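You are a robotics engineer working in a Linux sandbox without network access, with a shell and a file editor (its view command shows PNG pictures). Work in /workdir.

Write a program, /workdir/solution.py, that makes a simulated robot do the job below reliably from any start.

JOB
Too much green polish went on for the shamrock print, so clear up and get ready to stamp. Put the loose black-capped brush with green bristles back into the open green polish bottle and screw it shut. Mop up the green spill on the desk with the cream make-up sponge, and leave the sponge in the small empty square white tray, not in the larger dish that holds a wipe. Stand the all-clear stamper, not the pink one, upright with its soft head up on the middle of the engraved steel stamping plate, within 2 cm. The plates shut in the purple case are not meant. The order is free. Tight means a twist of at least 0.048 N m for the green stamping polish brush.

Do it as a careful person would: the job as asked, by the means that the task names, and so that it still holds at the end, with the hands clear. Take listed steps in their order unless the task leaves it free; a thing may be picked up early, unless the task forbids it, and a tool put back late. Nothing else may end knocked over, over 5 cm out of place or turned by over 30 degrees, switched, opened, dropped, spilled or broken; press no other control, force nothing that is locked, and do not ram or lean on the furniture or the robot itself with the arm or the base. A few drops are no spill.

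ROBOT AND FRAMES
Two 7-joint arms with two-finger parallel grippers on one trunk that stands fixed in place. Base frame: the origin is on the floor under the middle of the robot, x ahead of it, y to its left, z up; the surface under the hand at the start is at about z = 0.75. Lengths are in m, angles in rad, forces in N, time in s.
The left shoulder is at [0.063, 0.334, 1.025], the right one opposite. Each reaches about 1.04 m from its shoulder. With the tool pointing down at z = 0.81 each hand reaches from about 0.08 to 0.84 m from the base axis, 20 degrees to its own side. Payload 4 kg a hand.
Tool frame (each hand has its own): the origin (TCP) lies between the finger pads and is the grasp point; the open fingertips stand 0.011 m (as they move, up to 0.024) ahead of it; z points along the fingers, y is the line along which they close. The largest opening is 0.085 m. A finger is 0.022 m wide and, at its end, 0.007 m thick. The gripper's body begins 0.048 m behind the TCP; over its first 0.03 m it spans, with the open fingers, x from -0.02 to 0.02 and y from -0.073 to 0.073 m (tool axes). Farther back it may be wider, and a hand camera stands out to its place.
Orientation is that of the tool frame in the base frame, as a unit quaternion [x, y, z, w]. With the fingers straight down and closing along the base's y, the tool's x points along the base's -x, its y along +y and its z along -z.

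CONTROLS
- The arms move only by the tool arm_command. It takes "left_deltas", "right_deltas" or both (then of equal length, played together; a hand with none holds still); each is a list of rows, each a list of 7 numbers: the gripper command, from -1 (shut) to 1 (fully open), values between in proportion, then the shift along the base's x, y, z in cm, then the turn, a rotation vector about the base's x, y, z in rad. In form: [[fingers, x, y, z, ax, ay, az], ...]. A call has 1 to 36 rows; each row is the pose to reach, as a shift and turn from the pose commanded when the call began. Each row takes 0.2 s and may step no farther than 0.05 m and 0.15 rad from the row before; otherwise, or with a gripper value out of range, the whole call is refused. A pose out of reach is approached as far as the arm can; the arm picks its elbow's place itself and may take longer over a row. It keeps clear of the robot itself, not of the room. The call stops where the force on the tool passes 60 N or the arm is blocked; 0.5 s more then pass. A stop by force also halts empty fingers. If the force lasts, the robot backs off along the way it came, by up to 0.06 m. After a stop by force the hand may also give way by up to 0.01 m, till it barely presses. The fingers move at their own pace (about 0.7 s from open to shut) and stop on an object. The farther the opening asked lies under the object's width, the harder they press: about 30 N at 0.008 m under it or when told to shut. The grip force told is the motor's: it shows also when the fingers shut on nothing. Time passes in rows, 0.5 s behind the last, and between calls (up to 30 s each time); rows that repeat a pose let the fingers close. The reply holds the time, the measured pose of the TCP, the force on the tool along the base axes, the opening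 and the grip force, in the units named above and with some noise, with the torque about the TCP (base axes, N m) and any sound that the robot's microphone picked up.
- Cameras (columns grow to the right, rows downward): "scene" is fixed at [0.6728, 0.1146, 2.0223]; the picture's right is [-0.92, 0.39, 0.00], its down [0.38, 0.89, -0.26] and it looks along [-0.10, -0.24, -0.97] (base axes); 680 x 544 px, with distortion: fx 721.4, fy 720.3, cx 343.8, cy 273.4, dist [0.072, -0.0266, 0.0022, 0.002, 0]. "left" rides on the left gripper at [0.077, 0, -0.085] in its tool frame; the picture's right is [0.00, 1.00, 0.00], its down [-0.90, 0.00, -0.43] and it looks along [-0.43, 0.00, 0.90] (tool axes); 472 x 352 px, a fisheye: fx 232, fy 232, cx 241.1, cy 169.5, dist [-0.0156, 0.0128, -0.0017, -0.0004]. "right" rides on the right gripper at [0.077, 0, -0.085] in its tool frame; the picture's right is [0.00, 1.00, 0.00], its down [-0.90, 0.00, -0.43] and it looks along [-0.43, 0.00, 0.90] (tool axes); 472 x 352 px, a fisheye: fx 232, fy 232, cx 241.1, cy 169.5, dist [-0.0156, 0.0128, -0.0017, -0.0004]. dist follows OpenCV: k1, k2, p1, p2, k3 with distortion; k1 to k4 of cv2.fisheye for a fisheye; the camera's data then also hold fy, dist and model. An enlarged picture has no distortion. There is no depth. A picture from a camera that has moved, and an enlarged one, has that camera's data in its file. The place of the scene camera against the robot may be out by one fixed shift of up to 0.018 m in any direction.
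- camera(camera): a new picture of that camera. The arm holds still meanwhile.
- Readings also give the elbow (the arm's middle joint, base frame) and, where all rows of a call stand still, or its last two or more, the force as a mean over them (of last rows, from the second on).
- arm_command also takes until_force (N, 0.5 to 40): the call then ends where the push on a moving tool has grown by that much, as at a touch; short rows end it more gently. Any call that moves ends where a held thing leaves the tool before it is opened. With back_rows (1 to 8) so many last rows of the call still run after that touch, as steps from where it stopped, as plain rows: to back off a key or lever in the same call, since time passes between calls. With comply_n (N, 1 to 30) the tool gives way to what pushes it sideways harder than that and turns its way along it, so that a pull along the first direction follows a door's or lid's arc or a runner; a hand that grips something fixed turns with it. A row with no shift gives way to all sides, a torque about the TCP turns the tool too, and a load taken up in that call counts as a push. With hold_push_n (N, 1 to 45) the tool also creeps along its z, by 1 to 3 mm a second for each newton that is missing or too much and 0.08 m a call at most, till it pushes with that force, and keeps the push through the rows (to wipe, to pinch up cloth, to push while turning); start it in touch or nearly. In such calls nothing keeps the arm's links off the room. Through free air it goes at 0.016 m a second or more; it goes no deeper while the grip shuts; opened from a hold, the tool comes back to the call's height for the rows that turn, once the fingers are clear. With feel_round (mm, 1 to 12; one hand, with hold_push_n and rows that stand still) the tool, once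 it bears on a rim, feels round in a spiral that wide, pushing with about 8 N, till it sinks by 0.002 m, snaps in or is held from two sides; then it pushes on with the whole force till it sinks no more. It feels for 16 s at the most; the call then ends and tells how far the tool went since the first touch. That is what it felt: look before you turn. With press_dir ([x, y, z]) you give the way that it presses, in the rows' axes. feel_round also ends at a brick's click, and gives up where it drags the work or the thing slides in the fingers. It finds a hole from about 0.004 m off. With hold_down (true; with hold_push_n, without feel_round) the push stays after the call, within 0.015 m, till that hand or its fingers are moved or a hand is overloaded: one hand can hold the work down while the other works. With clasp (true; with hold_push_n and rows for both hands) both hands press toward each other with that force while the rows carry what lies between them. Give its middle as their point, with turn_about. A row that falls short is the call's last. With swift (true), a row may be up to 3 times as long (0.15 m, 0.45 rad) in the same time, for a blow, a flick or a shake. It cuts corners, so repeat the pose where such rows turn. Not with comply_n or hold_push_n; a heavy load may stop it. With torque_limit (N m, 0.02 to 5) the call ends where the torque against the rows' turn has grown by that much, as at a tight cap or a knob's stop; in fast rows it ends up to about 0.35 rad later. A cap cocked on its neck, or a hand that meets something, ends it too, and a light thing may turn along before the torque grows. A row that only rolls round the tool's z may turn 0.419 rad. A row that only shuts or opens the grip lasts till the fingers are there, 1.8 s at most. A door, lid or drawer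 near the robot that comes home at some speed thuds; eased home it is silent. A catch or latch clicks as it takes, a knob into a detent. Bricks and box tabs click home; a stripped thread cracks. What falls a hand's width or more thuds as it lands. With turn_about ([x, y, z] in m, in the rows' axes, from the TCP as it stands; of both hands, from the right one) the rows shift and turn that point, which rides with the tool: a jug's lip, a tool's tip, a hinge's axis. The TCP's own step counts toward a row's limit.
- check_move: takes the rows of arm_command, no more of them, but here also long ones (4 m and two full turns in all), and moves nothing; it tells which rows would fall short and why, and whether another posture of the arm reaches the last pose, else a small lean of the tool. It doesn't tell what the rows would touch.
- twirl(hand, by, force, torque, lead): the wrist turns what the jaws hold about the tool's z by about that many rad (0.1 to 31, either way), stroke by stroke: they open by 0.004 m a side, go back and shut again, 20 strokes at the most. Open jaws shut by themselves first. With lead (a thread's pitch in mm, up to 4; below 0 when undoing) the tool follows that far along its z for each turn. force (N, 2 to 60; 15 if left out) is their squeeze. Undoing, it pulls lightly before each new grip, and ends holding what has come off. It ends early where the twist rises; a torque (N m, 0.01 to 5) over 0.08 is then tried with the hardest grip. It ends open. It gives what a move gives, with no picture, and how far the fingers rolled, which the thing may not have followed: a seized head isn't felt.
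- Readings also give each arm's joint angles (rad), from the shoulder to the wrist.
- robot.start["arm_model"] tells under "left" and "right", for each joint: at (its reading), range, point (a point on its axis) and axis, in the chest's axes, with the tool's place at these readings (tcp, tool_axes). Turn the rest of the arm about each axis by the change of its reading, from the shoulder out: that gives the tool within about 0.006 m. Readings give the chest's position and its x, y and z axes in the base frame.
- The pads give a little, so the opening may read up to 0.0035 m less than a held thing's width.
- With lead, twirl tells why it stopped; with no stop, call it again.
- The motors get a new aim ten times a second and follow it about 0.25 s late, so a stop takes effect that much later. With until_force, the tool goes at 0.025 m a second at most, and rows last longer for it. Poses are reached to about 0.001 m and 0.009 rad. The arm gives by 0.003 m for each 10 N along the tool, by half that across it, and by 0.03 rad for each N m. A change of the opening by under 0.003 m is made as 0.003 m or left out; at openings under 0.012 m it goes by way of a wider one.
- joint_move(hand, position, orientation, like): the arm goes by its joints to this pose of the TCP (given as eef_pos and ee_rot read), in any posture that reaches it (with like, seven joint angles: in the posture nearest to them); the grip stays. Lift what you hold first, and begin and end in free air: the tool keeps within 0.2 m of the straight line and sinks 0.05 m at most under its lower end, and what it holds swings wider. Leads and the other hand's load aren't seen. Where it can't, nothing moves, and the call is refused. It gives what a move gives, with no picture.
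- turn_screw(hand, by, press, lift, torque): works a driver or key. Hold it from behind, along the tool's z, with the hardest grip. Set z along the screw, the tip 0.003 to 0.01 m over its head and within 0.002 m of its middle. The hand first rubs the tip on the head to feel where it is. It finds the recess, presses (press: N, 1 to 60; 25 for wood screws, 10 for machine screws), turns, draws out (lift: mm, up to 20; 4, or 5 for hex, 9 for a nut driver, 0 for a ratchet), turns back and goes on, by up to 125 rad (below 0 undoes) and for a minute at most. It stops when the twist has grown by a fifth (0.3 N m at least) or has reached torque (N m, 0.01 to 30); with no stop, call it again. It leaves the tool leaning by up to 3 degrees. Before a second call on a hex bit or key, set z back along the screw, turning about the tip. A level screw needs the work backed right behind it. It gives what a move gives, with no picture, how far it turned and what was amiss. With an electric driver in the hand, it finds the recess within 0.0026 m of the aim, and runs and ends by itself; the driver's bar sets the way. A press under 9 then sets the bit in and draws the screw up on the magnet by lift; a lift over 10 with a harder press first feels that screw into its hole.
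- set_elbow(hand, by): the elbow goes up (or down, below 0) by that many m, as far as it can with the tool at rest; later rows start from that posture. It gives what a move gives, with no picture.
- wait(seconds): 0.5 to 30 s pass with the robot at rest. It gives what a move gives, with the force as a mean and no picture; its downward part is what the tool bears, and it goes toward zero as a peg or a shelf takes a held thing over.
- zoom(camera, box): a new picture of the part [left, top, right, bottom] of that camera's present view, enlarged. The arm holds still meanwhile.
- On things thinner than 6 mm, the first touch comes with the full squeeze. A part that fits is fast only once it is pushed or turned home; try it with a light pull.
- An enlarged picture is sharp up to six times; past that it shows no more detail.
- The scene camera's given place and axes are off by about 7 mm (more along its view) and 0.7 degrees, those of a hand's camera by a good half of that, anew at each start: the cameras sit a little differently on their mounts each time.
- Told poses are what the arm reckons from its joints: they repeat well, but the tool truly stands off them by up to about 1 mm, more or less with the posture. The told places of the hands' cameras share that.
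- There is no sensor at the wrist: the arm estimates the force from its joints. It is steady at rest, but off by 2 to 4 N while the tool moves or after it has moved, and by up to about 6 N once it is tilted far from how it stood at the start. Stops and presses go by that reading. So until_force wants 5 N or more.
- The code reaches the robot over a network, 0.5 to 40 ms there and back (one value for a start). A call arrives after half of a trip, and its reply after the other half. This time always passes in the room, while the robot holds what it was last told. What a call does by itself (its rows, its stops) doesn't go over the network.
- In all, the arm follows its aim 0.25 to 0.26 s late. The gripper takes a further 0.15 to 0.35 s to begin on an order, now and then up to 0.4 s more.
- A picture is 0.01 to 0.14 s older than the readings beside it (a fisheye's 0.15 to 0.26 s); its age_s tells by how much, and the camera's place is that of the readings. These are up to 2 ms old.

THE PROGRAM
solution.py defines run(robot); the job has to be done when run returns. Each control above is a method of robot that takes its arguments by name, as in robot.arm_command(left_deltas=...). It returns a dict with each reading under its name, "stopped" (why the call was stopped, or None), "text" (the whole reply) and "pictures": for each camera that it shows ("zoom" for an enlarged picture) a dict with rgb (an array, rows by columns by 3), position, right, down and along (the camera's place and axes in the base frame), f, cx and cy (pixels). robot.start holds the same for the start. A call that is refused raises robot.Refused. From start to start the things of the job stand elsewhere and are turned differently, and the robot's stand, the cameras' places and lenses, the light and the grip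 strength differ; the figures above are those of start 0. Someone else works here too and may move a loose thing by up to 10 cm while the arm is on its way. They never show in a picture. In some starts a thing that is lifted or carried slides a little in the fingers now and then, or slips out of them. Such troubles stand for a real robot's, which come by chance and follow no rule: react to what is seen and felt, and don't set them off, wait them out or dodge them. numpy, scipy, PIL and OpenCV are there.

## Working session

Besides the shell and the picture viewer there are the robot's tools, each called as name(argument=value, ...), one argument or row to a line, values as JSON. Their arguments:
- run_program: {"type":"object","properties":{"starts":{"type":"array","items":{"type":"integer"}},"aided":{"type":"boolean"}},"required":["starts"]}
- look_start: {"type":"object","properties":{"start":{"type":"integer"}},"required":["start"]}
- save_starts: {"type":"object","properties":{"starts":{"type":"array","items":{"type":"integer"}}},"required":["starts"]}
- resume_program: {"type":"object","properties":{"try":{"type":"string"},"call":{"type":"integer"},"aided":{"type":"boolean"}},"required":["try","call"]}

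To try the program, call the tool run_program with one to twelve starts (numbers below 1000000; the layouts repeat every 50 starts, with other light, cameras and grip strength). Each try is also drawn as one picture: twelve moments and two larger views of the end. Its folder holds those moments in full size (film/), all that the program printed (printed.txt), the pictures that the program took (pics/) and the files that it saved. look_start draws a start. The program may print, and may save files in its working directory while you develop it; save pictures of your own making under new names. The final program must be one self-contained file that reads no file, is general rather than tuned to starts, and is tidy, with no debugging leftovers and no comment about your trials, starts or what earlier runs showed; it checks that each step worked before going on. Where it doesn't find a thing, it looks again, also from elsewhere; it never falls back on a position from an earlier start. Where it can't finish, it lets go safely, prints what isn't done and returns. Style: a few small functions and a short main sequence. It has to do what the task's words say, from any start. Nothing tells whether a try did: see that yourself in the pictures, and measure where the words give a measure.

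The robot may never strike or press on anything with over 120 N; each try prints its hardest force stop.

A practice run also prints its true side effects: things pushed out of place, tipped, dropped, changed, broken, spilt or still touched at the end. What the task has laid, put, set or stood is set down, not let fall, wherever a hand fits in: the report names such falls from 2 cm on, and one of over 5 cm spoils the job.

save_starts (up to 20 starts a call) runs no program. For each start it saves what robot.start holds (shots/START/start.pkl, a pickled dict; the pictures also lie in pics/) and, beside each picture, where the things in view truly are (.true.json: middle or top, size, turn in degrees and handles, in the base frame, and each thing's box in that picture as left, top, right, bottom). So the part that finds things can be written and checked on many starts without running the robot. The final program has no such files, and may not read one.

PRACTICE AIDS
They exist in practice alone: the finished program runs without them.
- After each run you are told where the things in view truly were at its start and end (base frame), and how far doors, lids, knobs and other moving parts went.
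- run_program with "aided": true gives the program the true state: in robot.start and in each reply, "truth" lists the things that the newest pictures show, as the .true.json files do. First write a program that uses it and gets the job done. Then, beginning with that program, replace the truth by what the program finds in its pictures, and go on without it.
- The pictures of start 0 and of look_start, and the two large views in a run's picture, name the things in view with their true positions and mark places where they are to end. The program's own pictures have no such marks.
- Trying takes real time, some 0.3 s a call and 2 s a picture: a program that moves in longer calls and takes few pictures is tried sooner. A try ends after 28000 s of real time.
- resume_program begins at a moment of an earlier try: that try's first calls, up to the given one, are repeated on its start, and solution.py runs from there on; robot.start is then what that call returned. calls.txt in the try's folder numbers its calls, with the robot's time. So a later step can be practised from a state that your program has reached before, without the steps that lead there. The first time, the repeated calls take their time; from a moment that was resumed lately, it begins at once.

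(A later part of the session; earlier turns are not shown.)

run_program(
  starts=[40,41,42,43,44,45,46,47,48,49],
)

```text
start 40: the program ran to its end; ended at 1245 s after 771 calls; force stops 0; side effects: none; picture: runs/051_start40/film.png
truly, at the start (base frame, m): stamping polish bottle middle [0.731, -0.1, 0.768], turned -100.0 degrees; make-up sponge middle [0.41, 0.09, 0.761]; bead tray middle [0.4, -0.198, 0.755], turned -155.0 degrees; nail stamper middle [0.566, -0.267, 0.777], turned 177.0 degrees; spring stamping plate middle [0.668, -0.167, 0.753], turned -128.0 degrees; wipe dish middle [0.64, 0.135, 0.754], turned -86.0 degrees; lint-free wipe middle [0.645, 0.132, 0.755], its own corners [[0.609, 0.161, 0.755], [0.619, 0.102, 0.755], [0.68, 0.104, 0.755], [0.67, 0.163, 0.755]], 100% lying open; remover pump lid middle [0.757, 0.14, 0.849], turned to 0.1 degrees (shut 0.0, open 150.0); small hand towel middle [0.613, 0.288, 0.753], its own corners [[0.513, 0.391, 0.753], [0.507, 0.194, 0.753], [0.706, 0.188, 0.753], [0.712, 0.385, 0.753]], 100% lying open; scraper card middle [0.705, -0.002, 0.752], turned -12.0 degrees; green stamping polish brush middle [0.661, -0.175, 0.762], turned 116.0 degrees; flowered table mat middle [0.655, -0.15, 0.751], turned -90.0 degrees; remover pump bottle middle [0.761, 0.14, 0.8], turned -90.0 degrees; small glass cup middle [0.72, -0.425, 0.765], turned -90.0 degrees; emery board middle [0.588, -0.56, 0.752], turned 0.0 degrees; thirty second key middle [0.585, -0.635, 0.829], slid to -0.0 (shut 0.0, open 0.002)
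truly, at the end (base frame, m): stamping polish bottle middle [0.731, -0.1, 0.768], turned -100.0 degrees; make-up sponge middle [0.402, -0.199, 0.765]; bead tray middle [0.4, -0.198, 0.755], turned -155.0 degrees; nail stamper middle [0.669, -0.168, 0.779], turned 178.0 degrees; spring stamping plate middle [0.668, -0.167, 0.753], turned -128.0 degrees; thirty second key middle [0.585, -0.635, 0.829], slid to -0.0 (shut 0.0, open 0.002); plate case lid middle [0.65, 0.47, 0.782], turned to -0.0 degrees (shut 0.0, open 110.0); emery board middle [0.588, -0.56, 0.752], turned 0.0 degrees; love stamping plate middle [0.648, 0.468, 0.758], turned -89.0 degrees; plate case middle [0.648, 0.47, 0.765], turned -90.0 degrees; sixty second key middle [0.585, -0.725, 0.829], slid to -0.0 (shut 0.0, open 0.002); nail curing lamp middle [0.61, -0.68, 0.789], turned -90.0 degrees; small hand towel middle [0.613, 0.288, 0.753], its own corners [[0.513, 0.391, 0.753], [0.507, 0.194, 0.753], [0.706, 0.188, 0.753], [0.712, 0.385, 0.753]], 100% lying open; small glass cup middle [0.72, -0.425, 0.765], turned -90.0 degrees; gold stand practice nail middle [0.45, -0.77, 0.766], turned -90.0 degrees; purple stand practice nail middle [0.37, -0.77, 0.766], turned -90.0 degrees
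truly, parts that move: remover pump lid turns from 0 (shut) to 150 (open) degrees: 0.1 at the start, 0.1 to 0.1 on the way, 0.1 at the end; thirty second key slides from 0 (shut) to 2 (open) mm: -0 at the start, -0 to -0 on the way, -0 at the end; plate case lid turns from 0 (shut) to 110 (open) degrees: -0 at the start, -0 to -0 on the way, -0 at the end; sixty second key slides from 0 (shut) to 2 (open) mm: -0 at the start, -0 to -0 on the way, -0 at the end; polish mixer switch slides from 0 (shut) to 9 (open) mm: 0 at the start, 0 to 0 on the way, 0 at the end
close_bottle: the brush can't be found
close_bottle: the brush can't be found
close_bottle: the brush can't be found
close_bottle: the brush can't be found
close_bottle: the brush can't be found
close_bottle: the brush can't be found
close_bottle: the brush can't be found
close_bottle: the brush can't be found
Not done: shutting the polish (the brush can't be found).

start 41: the program ran to its end; ended at 704 s after 349 calls; force stops 0; side effects: none; picture: runs/051_start41/film.png
truly, at the start (base frame, m): stamping polish bottle middle [0.63, -0.138, 0.768], turned 23.0 degrees; make-up sponge middle [0.51, 0.09, 0.761]; bead tray middle [0.403, -0.06, 0.755], turned 148.0 degrees; nail stamper middle [0.629, -0.302, 0.777], turned 107.0 degrees; spring stamping plate middle [0.768, -0.167, 0.753], turned -128.0 degrees; thirty second key middle [0.685, -0.635, 0.829], slid to -0.0 (shut 0.0, open 0.002); emery board middle [0.688, -0.56, 0.752], turned 0.0 degrees; small glass cup middle [0.82, -0.425, 0.765], turned -90.0 degrees; wipe dish middle [0.74, 0.135, 0.754], turned -86.0 degrees; lint-free wipe middle [0.745, 0.132, 0.755], its own corners [[0.709, 0.161, 0.755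], [0.719, 0.102, 0.755], [0.78, 0.104, 0.755], [0.77, 0.163, 0.755]], 100% lying open; remover pump lid middle [0.857, 0.14, 0.849], turned to 0.1 degrees (shut 0.0, open 150.0); green stamping polish brush middle [0.761, -0.175, 0.762], turned 116.0 degrees; nail curing lamp middle [0.71, -0.68, 0.789], turned -90.0 degrees; flowered table mat middle [0.755, -0.15, 0.751], turned -90.0 degrees; sixty second key middle [0.685, -0.725, 0.829], slid to -0.0 (shut 0.0, open 0.002); small hand towel middle [0.713, 0.288, 0.753], its own corners [[0.613, 0.391, 0.753], [0.607, 0.194, 0.753], [0.806, 0.188, 0.753], [0.812, 0.385, 0.753]], 100% lying open
truly, at the end (base frame, m): stamping polish bottle middle [0.635, -0.143, 0.768], turned 137.0 degrees; make-up sponge middle [0.403, -0.061, 0.765]; bead tray middle [0.403, -0.06, 0.755], turned 148.0 degrees; nail stamper middle [0.769, -0.167, 0.779], turned 108.0 degrees; spring stamping plate middle [0.768, -0.166, 0.753], turned -128.0 degrees; thirty second key middle [0.685, -0.635, 0.829], slid to -0.0 (shut 0.0, open 0.002); emery board middle [0.688, -0.56, 0.752], turned 0.0 degrees; plate case lid middle [0.75, 0.47, 0.782], turned to -0.0 degrees (shut 0.0, open 110.0); sixty second key middle [0.685, -0.725, 0.829], slid to -0.0 (shut 0.0, open 0.002); love stamping plate middle [0.748, 0.468, 0.758], turned -89.0 degrees; plate case middle [0.748, 0.47, 0.765], turned -90.0 degrees; purple stand practice nail middle [0.47, -0.77, 0.766], turned -90.0 degrees; nail curing lamp middle [0.71, -0.68, 0.789], turned -90.0 degrees; gold stand practice nail middle [0.55, -0.77, 0.766], turned -90.0 degrees; small hand towel middle [0.713, 0.288, 0.753], its own corners [[0.613, 0.391, 0.753], [0.607, 0.194, 0.753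], [0.806, 0.188, 0.753], [0.812, 0.385, 0.753]], 100% lying open; green stamping polish brush middle [0.635, -0.143, 0.78], turned 163.0 degrees
truly, parts that move: thirty second key slides from 0 (shut) to 2 (open) mm: -0 at the start, -0 to -0 on the way, -0 at the end; remover pump lid turns from 0 (shut) to 150 (open) degrees: 0.1 at the start, 0.1 to 0.1 on the way, 0.1 at the end; sixty second key slides from 0 (shut) to 2 (open) mm: -0 at the start, -0 to -0 on the way, -0 at the end; plate case lid turns from 0 (shut) to 110 (open) degrees: -0 at the start, -0 to -0 on the way, -0 at the end; polish mixer switch slides from 0 (shut) to 9 (open) mm: 0 at the start, 0 to 0 on the way, 0 at the end; polish mixer cup slides from 0 (shut) to 3 (open) mm: -0 at the start, -0 to -0 on the way, -0 at the end

start 42: the program ran to its end; ended at 707 s after 376 calls; force stops 0; side effects: none; picture: runs/051_start42/film.png
truly, at the start (base frame, m): stamping polish bottle middle [0.847, -0.342, 0.768], turned -166.0 degrees; make-up sponge middle [0.51, 0.09, 0.761]; bead tray middle [0.524, -0.269, 0.755], turned -172.0 degrees; nail stamper middle [0.79, -0.307, 0.777], turned 9.0 degrees; spring stamping plate middle [0.768, -0.167, 0.753], turned -128.0 degrees; thirty second key middle [0.685, -0.635, 0.829], slid to -0.0 (shut 0.0, open 0.002); emery board middle [0.688, -0.56, 0.752], turned 0.0 degrees; wipe dish middle [0.74, 0.135, 0.754], turned -86.0 degrees; small glass cup middle [0.82, -0.425, 0.765], turned -90.0 degrees; lint-free wipe middle [0.745, 0.132, 0.755], its own corners [[0.709, 0.161, 0.755], [0.719, 0.102, 0.755], [0.78, 0.104, 0.755], [0.77, 0.163, 0.755]], 100% lying open; green stamping polish brush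 middle [0.761, -0.175, 0.762], turned 115.0 degrees; flowered table mat middle [0.755, -0.15, 0.751], turned -90.0 degrees; small hand towel middle [0.712, 0.288, 0.753], its own corners [[0.613, 0.392, 0.753], [0.607, 0.194, 0.753], [0.806, 0.188, 0.753], [0.812, 0.385, 0.753]], 100% lying open; nail curing lamp middle [0.71, -0.68, 0.789], turned -90.0 degrees; sixty second key middle [0.685, -0.725, 0.829], slid to -0.0 (shut 0.0, open 0.002)
truly, at the end (base frame, m): stamping polish bottle middle [0.847, -0.341, 0.768], turned -45.0 degrees; make-up sponge middle [0.523, -0.269, 0.765]; bead tray middle [0.524, -0.269, 0.755], turned -172.0 degrees; nail stamper middle [0.768, -0.166, 0.779], turned 9.0 degrees; spring stamping plate middle [0.768, -0.166, 0.753], turned -128.0 degrees; thirty second key middle [0.685, -0.635, 0.829], slid to -0.0 (shut 0.0, open 0.002); emery board middle [0.688, -0.56, 0.752], turned 0.0 degrees; plate case lid middle [0.75, 0.47, 0.782], turned to -0.0 degrees (shut 0.0, open 110.0); sixty second key middle [0.685, -0.725, 0.829], slid to -0.0 (shut 0.0, open 0.002); love stamping plate middle [0.748, 0.468, 0.758], turned -88.0 degrees; plate case middle [0.748, 0.47, 0.765], turned -90.0 degrees; purple stand practice nail middle [0.47, -0.77, 0.766], turned -90.0 degrees; nail curing lamp middle [0.71, -0.68, 0.789], turned -90.0 degrees; gold stand practice nail middle [0.55, -0.77, 0.766], turned -90.0 degrees; small hand towel middle [0.712, 0.288, 0.753], its own corners [[0.613, 0.392, 0.753], [0.607, 0.194, 0.753], [0.806, 0.188, 0.753], [0.812, 0.385, 0.753]], 100% lying open; blue stand practice nail middle [0.47, -0.83, 0.766], turned -90.0 degrees
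truly, parts that move: thirty second key slides from 0 (shut) to 2 (open) mm: -0 at the start, -0 to -0 on the way, -0 at the end; sixty second key slides from 0 (shut) to 2 (open) mm: -0 at the start, -0 to -0 on the way, -0 at the end; plate case lid turns from 0 (shut) to 110 (open) degrees: -0 at the start, -0 to -0 on the way, -0 at the end; remover pump lid turns from 0 (shut) to 150 (open) degrees: 0.1 at the start, 0.1 to 0.1 on the way, 0.1 at the end; polish mixer switch slides from 0 (shut) to 9 (open) mm: 0 at the start, 0 to 0 on the way, 0 at the end; polish mixer cup slides from 0 (shut) to 3 (open) mm: -0 at the start, -0 to -0 on the way, -0 at the end

start 43: the program ran to its end; ended at 661 s after 355 calls; force stops 0; side effects: none; picture: runs/051_start43/film.png
truly, at the start (base frame, m): stamping polish bottle middle [0.59, -0.297, 0.768], turned -122.0 degrees; make-up sponge middle [0.46, 0.14, 0.761]; bead tray middle [0.351, -0.373, 0.755], turned -73.0 degrees; nail stamper middle [0.677, -0.227, 0.777], turned 112.0 degrees; spring stamping plate middle [0.718, -0.117, 0.753], turned -128.0 degrees; thirty second key middle [0.635, -0.585, 0.829], slid to -0.0 (shut 0.0, open 0.002); emery board middle [0.638, -0.51, 0.752], turned 0.0 degrees; wipe dish middle [0.69, 0.185, 0.754], turned -86.0 degrees; lint-free wipe middle [0.695, 0.182, 0.755], its own corners [[0.659, 0.211, 0.755], [0.669, 0.152, 0.755], [0.73, 0.154, 0.755], [0.72, 0.213, 0.755]], 100% lying open; remover pump lid middle [0.807, 0.19, 0.849], turned to 0.1 degrees (shut 0.0, open 150.0); nail curing lamp middle [0.66, -0.63, 0.789], turned -90.0 degrees; scraper card middle [0.755, 0.048, 0.752], turned -12.0 degrees; sixty second key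 middle [0.635, -0.675, 0.829], slid to -0.0 (shut 0.0, open 0.002); small glass cup middle [0.77, -0.375, 0.765], turned -90.0 degrees; small hand towel middle [0.663, 0.338, 0.753], its own corners [[0.563, 0.441, 0.753], [0.557, 0.244, 0.753], [0.756, 0.238, 0.753], [0.762, 0.435, 0.753]], 100% lying open; remover pump bottle middle [0.811, 0.19, 0.8], turned -90.0 degrees
truly, at the end (base frame, m): stamping polish bottle middle [0.597, -0.301, 0.768], turned -4.0 degrees; make-up sponge middle [0.351, -0.375, 0.765]; bead tray middle [0.351, -0.373, 0.755], turned -73.0 degrees; nail stamper middle [0.718, -0.118, 0.779], turned 112.0 degrees; spring stamping plate middle [0.718, -0.116, 0.753], turned -128.0 degrees; thirty second key middle [0.635, -0.585, 0.829], slid to -0.0 (shut 0.0, open 0.002); green stamping polish brush middle [0.597, -0.301, 0.78], turned 158.0 degrees; emery board middle [0.638, -0.51, 0.752], turned 0.0 degrees; sixty second key middle [0.635, -0.675, 0.829], slid to -0.0 (shut 0.0, open 0.002); nail curing lamp middle [0.66, -0.63, 0.789], turned -90.0 degrees; plate case lid middle [0.7, 0.52, 0.782], turned to -0.0 degrees (shut 0.0, open 110.0); purple stand practice nail middle [0.42, -0.72, 0.766], turned -90.0 degrees; love stamping plate middle [0.698, 0.518, 0.758], turned -89.0 degrees; plate case middle [0.698, 0.52, 0.765], turned -90.0 degrees; small hand towel middle [0.663, 0.338, 0.753], its own corners [[0.563, 0.441, 0.753], [0.557, 0.244, 0.753], [0.756, 0.238, 0.753], [0.762, 0.435, 0.753]], 100% lying open; gold stand practice nail middle [0.5, -0.72, 0.766], turned -90.0 degrees
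truly, parts that move: thirty second key slides from 0 (shut) to 2 (open) mm: -0 at the start, -0 to -0 on the way, -0 at the end; remover pump lid turns from 0 (shut) to 150 (open) degrees: 0.1 at the start, 0.1 to 0.1 on the way, 0.1 at the end; sixty second key slides from 0 (shut) to 2 (open) mm: -0 at the start, -0 to -0 on the way, -0 at the end; polish mixer switch slides from 0 (shut) to 9 (open) mm: 0 at the start, 0 to 0 on the way, 0 at the end; plate case lid turns from 0 (shut) to 110 (open) degrees: -0 at the start, -0 to -0 on the way, -0 at the end; polish mixer cup slides from 0 (shut) to 3 (open) mm: -0 at the start, -0 to -0 on the way, -0 at the end

start 44: the program ran to its end; ended at 718 s after 356 calls; force stops 0; side effects: none; picture: runs/051_start44/film.png
truly, at the start (base frame, m): stamping polish bottle middle [0.645, -0.022, 0.768], turned 5.0 degrees; make-up sponge middle [0.41, 0.14, 0.761]; bead tray middle [0.321, -0.097, 0.755], turned 60.0 degrees; nail stamper middle [0.757, -0.28, 0.777], turned -148.0 degrees; spring stamping plate middle [0.668, -0.117, 0.753], turned -128.0 degrees; lint-free wipe middle [0.645, 0.182, 0.755], its own corners [[0.609, 0.211, 0.755], [0.619, 0.152, 0.755], [0.68, 0.154, 0.755], [0.67, 0.213, 0.755]], 100% lying open; wipe dish middle [0.64, 0.185, 0.754], turned -86.0 degrees; remover pump lid middle [0.757, 0.19, 0.849], turned to 0.1 degrees (shut 0.0, open 150.0); remover pump bottle middle [0.761, 0.19, 0.8], turned -90.0 degrees; scraper card middle [0.705, 0.048, 0.752], turned -12.0 degrees; small hand towel middle [0.612, 0.338, 0.753], its own corners [[0.513, 0.442, 0.753], [0.507, 0.244, 0.753], [0.706, 0.238, 0.753], [0.712, 0.435, 0.753]], 100% lying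 open; green stamping polish brush middle [0.661, -0.125, 0.762], turned 115.0 degrees; flowered table mat middle [0.655, -0.1, 0.751], turned -90.0 degrees; small glass cup middle [0.72, -0.375, 0.765], turned -90.0 degrees; emery board middle [0.588, -0.51, 0.752], turned 0.0 degrees; lint roller middle [0.822, 0.23, 0.776], turned -90.0 degrees
truly, at the end (base frame, m): stamping polish bottle middle [0.653, -0.028, 0.768], turned 146.0 degrees; make-up sponge middle [0.319, -0.097, 0.765]; bead tray middle [0.321, -0.097, 0.755], turned 60.0 degrees; nail stamper middle [0.667, -0.116, 0.779], turned -149.0 degrees; spring stamping plate middle [0.668, -0.115, 0.753], turned -128.0 degrees; thirty second key middle [0.585, -0.585, 0.829], slid to -0.0 (shut 0.0, open 0.002); emery board middle [0.588, -0.51, 0.752], turned 0.0 degrees; sixty second key middle [0.585, -0.675, 0.829], slid to -0.0 (shut 0.0, open 0.002); plate case lid middle [0.65, 0.52, 0.782], turned to -0.0 degrees (shut 0.0, open 110.0); nail curing lamp middle [0.61, -0.63, 0.789], turned -90.0 degrees; love stamping plate middle [0.648, 0.518, 0.758], turned -88.0 degrees; plate case middle [0.648, 0.52, 0.765], turned -90.0 degrees; small hand towel middle [0.612, 0.338, 0.753], its own corners [[0.513, 0.442, 0.753], [0.507, 0.244, 0.753], [0.706, 0.238, 0.753], [0.712, 0.435, 0.753]], 100% lying open; gold stand practice nail middle [0.45, -0.72, 0.766], turned -90.0 degrees; purple stand practice nail middle [0.37, -0.72, 0.766], turned -90.0 degrees; small glass cup middle [0.72, -0.375, 0.765], turned -90.0 degrees
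truly, parts that move: remover pump lid turns from 0 (shut) to 150 (open) degrees: 0.1 at the start, 0.1 to 0.1 on the way, 0.1 at the end; thirty second key slides from 0 (shut) to 2 (open) mm: -0 at the start, -0 to -0 on the way, -0 at the end; plate case lid turns from 0 (shut) to 110 (open) degrees: -0 at the start, -0 to -0 on the way, -0 at the end; polish mixer switch slides from 0 (shut) to 9 (open) mm: 0 at the start, 0 to 0 on the way, 0 at the end; sixty second key slides from 0 (shut) to 2 (open) mm: -0 at the start, -0 to -0 on the way, -0 at the end; polish mixer cup slides from 0 (shut) to 3 (open) mm: -0 at the start, -0 to -0 on the way, -0 at the end

start 45: the program ran to its end; ended at 821 s after 442 calls; force stops 0; side effects: none; picture: runs/051_start45/film.png
truly, at the start (base frame, m): stamping polish bottle middle [0.582, -0.096, 0.768], turned 116.0 degrees; make-up sponge middle [0.41, 0.14, 0.761]; bead tray middle [0.292, -0.16, 0.755], turned -131.0 degrees; nail stamper middle [0.594, -0.303, 0.777], turned -167.0 degrees; spring stamping plate middle [0.668, -0.117, 0.753], turned -128.0 degrees; thirty second key middle [0.585, -0.585, 0.829], slid to -0.0 (shut 0.0, open 0.002); emery board middle [0.588, -0.51, 0.752], turned 0.0 degrees; nail curing lamp middle [0.61, -0.63, 0.789], turned -90.0 degrees; small glass cup middle [0.72, -0.375, 0.765], turned -90.0 degrees; sixty second key middle [0.585, -0.675, 0.829], slid to -0.0 (shut 0.0, open 0.002); clean-up brush middle [0.765, -0.409, 0.754], turned -86.0 degrees; polish mixer cup middle [0.862, -0.43, 0.801], slid to -0.0 (shut 0.0, open 0.003); polish mixer middle [0.85, -0.43, 0.772], turned -90.0 degrees; wipe dish middle [0.64, 0.185, 0.754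], turned -86.0 degrees; lint-free wipe middle [0.645, 0.182, 0.755], its own corners [[0.609, 0.211, 0.755], [0.619, 0.152, 0.755], [0.68, 0.154, 0.755], [0.67, 0.213, 0.755]], 100% lying open; gold stand practice nail middle [0.45, -0.72, 0.766], turned -90.0 degrees
truly, at the end (base frame, m): stamping polish bottle middle [0.591, -0.097, 0.768], turned -105.0 degrees; make-up sponge middle [0.294, -0.16, 0.765]; bead tray middle [0.292, -0.16, 0.755], turned -131.0 degrees; nail stamper middle [0.668, -0.117, 0.779], turned -166.0 degrees; spring stamping plate middle [0.668, -0.116, 0.753], turned -128.0 degrees; thirty second key middle [0.585, -0.585, 0.829], slid to -0.0 (shut 0.0, open 0.002); emery board middle [0.588, -0.51, 0.752], turned 0.0 degrees; sixty second key middle [0.585, -0.675, 0.829], slid to -0.0 (shut 0.0, open 0.002); plate case lid middle [0.65, 0.52, 0.782], turned to -0.0 degrees (shut 0.0, open 110.0); nail curing lamp middle [0.61, -0.63, 0.789], turned -90.0 degrees; love stamping plate middle [0.648, 0.518, 0.758], turned -89.0 degrees; plate case middle [0.648, 0.52, 0.765], turned -90.0 degrees; winter stamping plate middle [0.65, 0.52, 0.755], turned -90.0 degrees; small hand towel middle [0.613, 0.338, 0.753], its own corners [[0.513, 0.441, 0.753], [0.507, 0.244, 0.753], [0.706, 0.238, 0.753], [0.712, 0.435, 0.753]], 100% lying open; gold stand practice nail middle [0.45, -0.72, 0.766], turned -90.0 degrees; purple stand practice nail middle [0.37, -0.72, 0.766], turned -90.0 degrees
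truly, parts that move: thirty second key slides from 0 (shut) to 2 (open) mm: -0 at the start, -0 to -0 on the way, -0 at the end; sixty second key slides from 0 (shut) to 2 (open) mm: -0 at the start, -0 to -0 on the way, -0 at the end; polish mixer cup slides from 0 (shut) to 3 (open) mm: -0 at the start, -0 to -0 on the way, -0 at the end; plate case lid turns from 0 (shut) to 110 (open) degrees: -0 at the start, -0 to -0 on the way, -0 at the end; remover pump lid turns from 0 (shut) to 150 (open) degrees: 0.1 at the start, 0.1 to 0.1 on the way, 0.1 at the end; polish mixer switch slides from 0 (shut) to 9 (open) mm: 0 at the start, 0 to 0 on the way, 0 at the end

start 46: the program ran to its end; ended at 728 s after 361 calls; force stops 0; side effects: none; picture: runs/051_start46/film.png
truly, at the start (base frame, m): stamping polish bottle middle [0.566, -0.227, 0.768], turned -104.0 degrees; make-up sponge middle [0.41, 0.14, 0.761]; bead tray middle [0.445, -0.278, 0.755], turned 156.0 degrees; nail stamper middle [0.756, -0.17, 0.777], turned -92.0 degrees; spring stamping plate middle [0.668, -0.117, 0.753], turned -128.0 degrees; green stamping polish brush middle [0.661, -0.125, 0.762], turned 116.0 degrees; flowered table mat middle [0.655, -0.1, 0.751], turned -90.0 degrees; small glass cup middle [0.72, -0.375, 0.765], turned -90.0 degrees; emery board middle [0.588, -0.51, 0.752], turned 0.0 degrees; thirty second key middle [0.585, -0.585, 0.829], slid to -0.0 (shut 0.0, open 0.002); lint-free wipe middle [0.645, 0.182, 0.755], its own corners [[0.609, 0.211, 0.755], [0.619, 0.152, 0.755], [0.68, 0.154, 0.755], [0.67, 0.213, 0.755]], 100% lying open; wipe dish middle [0.64, 0.185, 0.754], turned -86.0 degrees; remover pump lid middle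 [0.757, 0.19, 0.849], turned to 0.1 degrees (shut 0.0, open 150.0); clean-up brush middle [0.765, -0.409, 0.754], turned -86.0 degrees; scraper card middle [0.705, 0.048, 0.752], turned -12.0 degrees; remover pump bottle middle [0.761, 0.19, 0.8], turned -90.0 degrees
truly, at the end (base frame, m): stamping polish bottle middle [0.573, -0.23, 0.768], turned 25.0 degrees; make-up sponge middle [0.443, -0.278, 0.765]; bead tray middle [0.445, -0.278, 0.755], turned 156.0 degrees; nail stamper middle [0.668, -0.116, 0.779], turned -92.0 degrees; spring stamping plate middle [0.668, -0.116, 0.753], turned -128.0 degrees; thirty second key middle [0.585, -0.585, 0.829], slid to -0.0 (shut 0.0, open 0.002); emery board middle [0.588, -0.51, 0.752], turned 0.0 degrees; sixty second key middle [0.585, -0.675, 0.829], slid to -0.0 (shut 0.0, open 0.002); plate case lid middle [0.65, 0.52, 0.782], turned to -0.0 degrees (shut 0.0, open 110.0); nail curing lamp middle [0.61, -0.63, 0.789], turned -90.0 degrees; love stamping plate middle [0.648, 0.518, 0.758], turned -89.0 degrees; plate case middle [0.648, 0.52, 0.765], turned -90.0 degrees; small hand towel middle [0.613, 0.338, 0.753], its own corners [[0.513, 0.441, 0.753], [0.507, 0.244, 0.753], [0.706, 0.238, 0.753], [0.712, 0.435, 0.753]], 100% lying open; green stamping polish brush middle [0.573, -0.23, 0.78], turned 169.0 degrees; gold stand practice nail middle [0.45, -0.72, 0.766], turned -90.0 degrees; purple stand practice nail middle [0.37, -0.72, 0.766], turned -90.0 degrees
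truly, parts that move: thirty second key slides from 0 (shut) to 2 (open) mm: -0 at the start, -0 to -0 on the way, -0 at the end; remover pump lid turns from 0 (shut) to 150 (open) degrees: 0.1 at the start, 0.1 to 0.1 on the way, 0.1 at the end; plate case lid turns from 0 (shut) to 110 (open) degrees: -0 at the start, -0 to -0 on the way, -0 at the end; sixty second key slides from 0 (shut) to 2 (open) mm: -0 at the start, -0 to -0 on the way, -0 at the end; polish mixer switch slides from 0 (shut) to 9 (open) mm: 0 at the start, 0 to 0 on the way, 0 at the end; polish mixer cup slides from 0 (shut) to 3 (open) mm: -0 at the start, -0 to -0 on the way, -0 at the end

start 47: the program ran to its end; ended at 756 s after 403 calls; force stops 0; side effects: none; picture: runs/051_start47/film.png
truly, at the start (base frame, m): stamping polish bottle middle [0.735, -0.04, 0.768], turned -109.0 degrees; make-up sponge middle [0.51, 0.09, 0.761]; bead tray middle [0.53, -0.434, 0.755], turned -162.0 degrees; nail stamper middle [0.727, -0.303, 0.777], turned -2.0 degrees; spring stamping plate middle [0.768, -0.167, 0.753], turned -128.0 degrees; emery board middle [0.688, -0.56, 0.752], turned 0.0 degrees; thirty second key middle [0.685, -0.635, 0.829], slid to -0.0 (shut 0.0, open 0.002); small glass cup middle [0.82, -0.425, 0.765], turned -90.0 degrees; green stamping polish brush middle [0.761, -0.175, 0.762], turned 116.0 degrees; flowered table mat middle [0.755, -0.15, 0.751], turned -90.0 degrees; nail curing lamp middle [0.71, -0.68, 0.789], turned -90.0 degrees; sixty second key middle [0.685, -0.725, 0.829], slid to -0.0 (shut 0.0, open 0.002); clean-up brush middle [0.866, -0.459, 0.754], turned -86.0 degrees; wipe dish middle [0.74, 0.135, 0.754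], turned -86.0 degrees; lint-free wipe middle [0.745, 0.132, 0.755], its own corners [[0.709, 0.161, 0.755], [0.719, 0.102, 0.755], [0.78, 0.104, 0.755], [0.77, 0.163, 0.755]], 100% lying open
truly, at the end (base frame, m): stamping polish bottle middle [0.736, -0.04, 0.768], turned 23.0 degrees; make-up sponge middle [0.53, -0.435, 0.765]; bead tray middle [0.53, -0.434, 0.755], turned -162.0 degrees; nail stamper middle [0.77, -0.164, 0.779], turned -2.0 degrees; spring stamping plate middle [0.77, -0.163, 0.753], turned -128.0 degrees; thirty second key middle [0.685, -0.635, 0.829], slid to -0.0 (shut 0.0, open 0.002); emery board middle [0.688, -0.56, 0.752], turned 0.0 degrees; plate case lid middle [0.75, 0.47, 0.782], turned to -0.0 degrees (shut 0.0, open 110.0); sixty second key middle [0.685, -0.725, 0.829], slid to -0.0 (shut 0.0, open 0.002); love stamping plate middle [0.748, 0.468, 0.758], turned -88.0 degrees; plate case middle [0.748, 0.47, 0.765], turned -90.0 degrees; purple stand practice nail middle [0.47, -0.77, 0.766], turned -90.0 degrees; nail curing lamp middle [0.71, -0.68, 0.789], turned -90.0 degrees; gold stand practice nail middle [0.55, -0.77, 0.766], turned -90.0 degrees; small hand towel middle [0.712, 0.288, 0.753], its own corners [[0.613, 0.392, 0.753], [0.607, 0.194, 0.753], [0.806, 0.188, 0.753], [0.812, 0.385, 0.753]], 100% lying open; blue stand practice nail middle [0.47, -0.83, 0.766], turned -90.0 degrees
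truly, parts that move: thirty second key slides from 0 (shut) to 2 (open) mm: -0 at the start, -0 to -0 on the way, -0 at the end; sixty second key slides from 0 (shut) to 2 (open) mm: -0 at the start, -0 to -0 on the way, -0 at the end; plate case lid turns from 0 (shut) to 110 (open) degrees: -0 at the start, -0 to -0 on the way, -0 at the end; remover pump lid turns from 0 (shut) to 150 (open) degrees: 0.1 at the start, 0.1 to 0.1 on the way, 0.1 at the end; polish mixer switch slides from 0 (shut) to 9 (open) mm: 0 at the start, 0 to 0 on the way, 0 at the end; polish mixer cup slides from 0 (shut) to 3 (open) mm: -0 at the start, -0 to -0 on the way, -0 at the end
close_bottle: the held thing slipped out of the fingers

start 48: the program ran to its end; ended at 679 s after 354 calls; force stops 0; side effects: none; picture: runs/051_start48/film.png
truly, at the start (base frame, m): stamping polish bottle middle [0.642, -0.187, 0.768], turned -166.0 degrees; make-up sponge middle [0.46, 0.09, 0.761]; bead tray middle [0.386, -0.267, 0.755], turned -129.0 degrees; nail stamper middle [0.796, -0.253, 0.777], turned -178.0 degrees; spring stamping plate middle [0.718, -0.167, 0.753], turned -128.0 degrees; wipe dish middle [0.69, 0.135, 0.754], turned -86.0 degrees; lint-free wipe middle [0.695, 0.132, 0.755], its own corners [[0.659, 0.161, 0.755], [0.669, 0.102, 0.755], [0.73, 0.104, 0.755], [0.72, 0.163, 0.755]], 100% lying open; remover pump lid middle [0.807, 0.14, 0.849], turned to 0.1 degrees (shut 0.0, open 150.0); small hand towel middle [0.663, 0.288, 0.753], its own corners [[0.563, 0.391, 0.753], [0.557, 0.194, 0.753], [0.756, 0.188, 0.753], [0.762, 0.385, 0.753]], 100% lying open; scraper card middle [0.755, -0.002, 0.752], turned -12.0 degrees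; remover pump bottle middle [0.811, 0.14, 0.8], turned -90.0 degrees; green stamping polish brush middle [0.711, -0.175, 0.762], turned 116.0 degrees; flowered table mat middle [0.705, -0.15, 0.751], turned -90.0 degrees
truly, at the end (base frame, m): stamping polish bottle middle [0.651, -0.187, 0.768], turned -34.0 degrees; make-up sponge middle [0.386, -0.267, 0.765]; bead tray middle [0.386, -0.267, 0.755], turned -129.0 degrees; nail stamper middle [0.721, -0.169, 0.779], turned -179.0 degrees; spring stamping plate middle [0.721, -0.169, 0.753], turned -124.0 degrees; thirty second key middle [0.635, -0.635, 0.829], slid to -0.0 (shut 0.0, open 0.002); emery board middle [0.638, -0.56, 0.752], turned 0.0 degrees; plate case lid middle [0.7, 0.47, 0.782], turned to -0.0 degrees (shut 0.0, open 110.0); love stamping plate middle [0.698, 0.468, 0.758], turned -89.0 degrees; plate case middle [0.698, 0.47, 0.765], turned -90.0 degrees; winter stamping plate middle [0.7, 0.47, 0.755], turned -90.0 degrees; sixty second key middle [0.635, -0.725, 0.829], slid to -0.0 (shut 0.0, open 0.002); nail curing lamp middle [0.66, -0.68, 0.789], turned -90.0 degrees; small hand towel middle [0.663, 0.288, 0.753], its own corners [[0.563, 0.391, 0.753], [0.557, 0.194, 0.753], [0.756, 0.188, 0.753], [0.762, 0.385, 0.753]], 100% lying open; purple stand practice nail middle [0.42, -0.77, 0.766], turned -90.0 degrees; gold stand practice nail middle [0.5, -0.77, 0.766], turned -90.0 degrees
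truly, parts that move: remover pump lid turns from 0 (shut) to 150 (open) degrees: 0.1 at the start, 0.1 to 0.1 on the way, 0.1 at the end; plate case lid turns from 0 (shut) to 110 (open) degrees: -0 at the start, -0 to -0 on the way, -0 at the end; thirty second key slides from 0 (shut) to 2 (open) mm: -0 at the start, -0 to -0 on the way, -0 at the end; sixty second key slides from 0 (shut) to 2 (open) mm: -0 at the start, -0 to -0 on the way, -0 at the end; polish mixer switch slides from 0 (shut) to 9 (open) mm: 0 at the start, 0 to 0 on the way, 0 at the end; polish mixer cup slides from 0 (shut) to 3 (open) mm: -0 at the start, -0 to -0 on the way, -0 at the end

start 49: the program ran to its end; ended at 650 s after 341 calls; force stops 0; side effects: none; picture: runs/051_start49/film.png
truly, at the start (base frame, m): stamping polish bottle middle [0.616, -0.041, 0.768], turned -77.0 degrees; make-up sponge middle [0.46, 0.09, 0.761]; bead tray middle [0.478, -0.204, 0.755], turned 115.0 degrees; nail stamper middle [0.75, -0.308, 0.777], turned -102.0 degrees; spring stamping plate middle [0.718, -0.167, 0.753], turned -128.0 degrees; wipe dish middle [0.69, 0.135, 0.754], turned -86.0 degrees; lint-free wipe middle [0.695, 0.132, 0.755], its own corners [[0.659, 0.161, 0.755], [0.669, 0.102, 0.755], [0.73, 0.104, 0.755], [0.72, 0.163, 0.755]], 100% lying open; small hand towel middle [0.663, 0.288, 0.753], its own corners [[0.563, 0.391, 0.753], [0.557, 0.194, 0.753], [0.756, 0.188, 0.753], [0.762, 0.385, 0.753]], 100% lying open; remover pump lid middle [0.807, 0.14, 0.849], turned to 0.1 degrees (shut 0.0, open 150.0); emery board middle [0.638, -0.56, 0.752], turned 0.0 degrees; thirty second key middle [0.635, -0.635, 0.829], slid to -0.0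 (shut 0.0, open 0.002); small glass cup middle [0.77, -0.425, 0.765], turned -90.0 degrees; remover pump bottle middle [0.811, 0.14, 0.8], turned -90.0 degrees; green stamping polish brush middle [0.711, -0.175, 0.762], turned 116.0 degrees; flowered table mat middle [0.705, -0.15, 0.751], turned -90.0 degrees; scraper card middle [0.755, -0.002, 0.752], turned -12.0 degrees
truly, at the end (base frame, m): stamping polish bottle middle [0.624, -0.04, 0.768], turned 58.0 degrees; make-up sponge middle [0.479, -0.204, 0.765]; bead tray middle [0.478, -0.204, 0.755], turned 115.0 degrees; nail stamper middle [0.719, -0.168, 0.779], turned -102.0 degrees; spring stamping plate middle [0.718, -0.167, 0.753], turned -128.0 degrees; thirty second key middle [0.635, -0.635, 0.829], slid to -0.0 (shut 0.0, open 0.002); emery board middle [0.638, -0.56, 0.752], turned 0.0 degrees; plate case lid middle [0.7, 0.47, 0.782], turned to -0.0 degrees (shut 0.0, open 110.0); love stamping plate middle [0.698, 0.468, 0.758], turned -89.0 degrees; plate case middle [0.698, 0.47, 0.765], turned -90.0 degrees; sixty second key middle [0.635, -0.725, 0.829], slid to -0.0 (shut 0.0, open 0.002); nail curing lamp middle [0.66, -0.68, 0.789], turned -90.0 degrees; small hand towel middle [0.663, 0.288, 0.753], its own corners [[0.563, 0.391, 0.753], [0.557, 0.194, 0.753], [0.756, 0.188, 0.753], [0.762, 0.385, 0.753]], 100% lying open; purple stand practice nail middle [0.42, -0.77, 0.766], turned -90.0 degrees; gold stand practice nail middle [0.5, -0.77, 0.766], turned -90.0 degrees; small glass cup middle [0.77, -0.425, 0.765], turned -90.0 degrees
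truly, parts that move: remover pump lid turns from 0 (shut) to 150 (open) degrees: 0.1 at the start, 0.1 to 0.1 on the way, 0.1 at the end; thirty second key slides from 0 (shut) to 2 (open) mm: -0 at the start, -0 to -0 on the way, -0 at the end; polish mixer switch slides from 0 (shut) to 9 (open) mm: 0 at the start, 0 to 0 on the way, 0 at the end; plate case lid turns from 0 (shut) to 110 (open) degrees: -0 at the start, -0 to -0 on the way, -0 at the end; sixty second key slides from 0 (shut) to 2 (open) mm: -0 at the start, -0 to -0 on the way, -0 at the end; polish mixer cup slides from 0 (shut) to 3 (open) mm: -0 at the start, -0 to -0 on the way, -0 at the end
```

```bash
cd /workdir; ls runs | tail -15; ls runs/051_start40 runs/051_start40/pics | head -100; cat runs/051_start40/printed.txt
```

```text
050_start2554
050_start2606
050_start2659
050_start2713
050_start2768
051_start40
051_start41
051_start42
051_start43
051_start44
051_start45
051_start46
051_start47
051_start48
051_start49
runs/051_start40:
calls.txt
film
film.png
pics
printed.txt
solution.py

runs/051_start40/pics:
000_left.json
000_left.png
000_right.json
000_right.png
000_scene.json
000_scene.png
011_left.json
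011_left.png
013_left.json
013_left.png
015_left.json
015_left.png
017_left.json
017_left.png
020_left.json
020_left.png
022_left.json
022_left.png
024_left.json
024_left.png
026_left.json
026_left.png
029_left.json
029_left.png
033_left.json
033_left.png
035_left.json
035_left.png
039_right.json
039_right.png
041_right.json
041_right.png
043_right.json
043_right.png
046_right.json
046_right.png
048_right.json
048_right.png
050_right.json
050_right.png
052_right.json
052_right.png
055_right.json
055_right.png
057_right.json
057_right.png
061_right.json
061_right.png
063_right.json
063_right.png
069_zoom.json
069_zoom.png
071_zoom.json
071_zoom.png
074_zoom.json
074_zoom.png
076_zoom.json
076_zoom.png
080_zoom.json
080_zoom.png
082_zoom.json
082_zoom.png
084_zoom.json
084_zoom.png
086_zoom.json
086_zoom.png
090_zoom.json
090_zoom.png
092_zoom.json
092_zoom.png
094_zoom.json
094_zoom.png
097_zoom.json
097_zoom.png
101_zoom.json
101_zoom.png
103_zoom.json
103_zoom.png
105_zoom.json
105_zoom.png
107_zoom.json
107_zoom.png
111_zoom.json
111_zoom.png
113_zoom.json
113_zoom.png
115_zoom.json
115_zoom.png
117_zoom.json
117_zoom.png
121_zoom.json
close_bottle: the brush can't be found
close_bottle: the brush can't be found
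close_bottle: the brush can't be found
close_bottle: the brush can't be found
close_bottle: the brush can't be found
close_bottle: the brush can't be found
close_bottle: the brush can't be found
close_bottle: the brush can't be found
Not done: shutting the polish (the brush can't be found).
```

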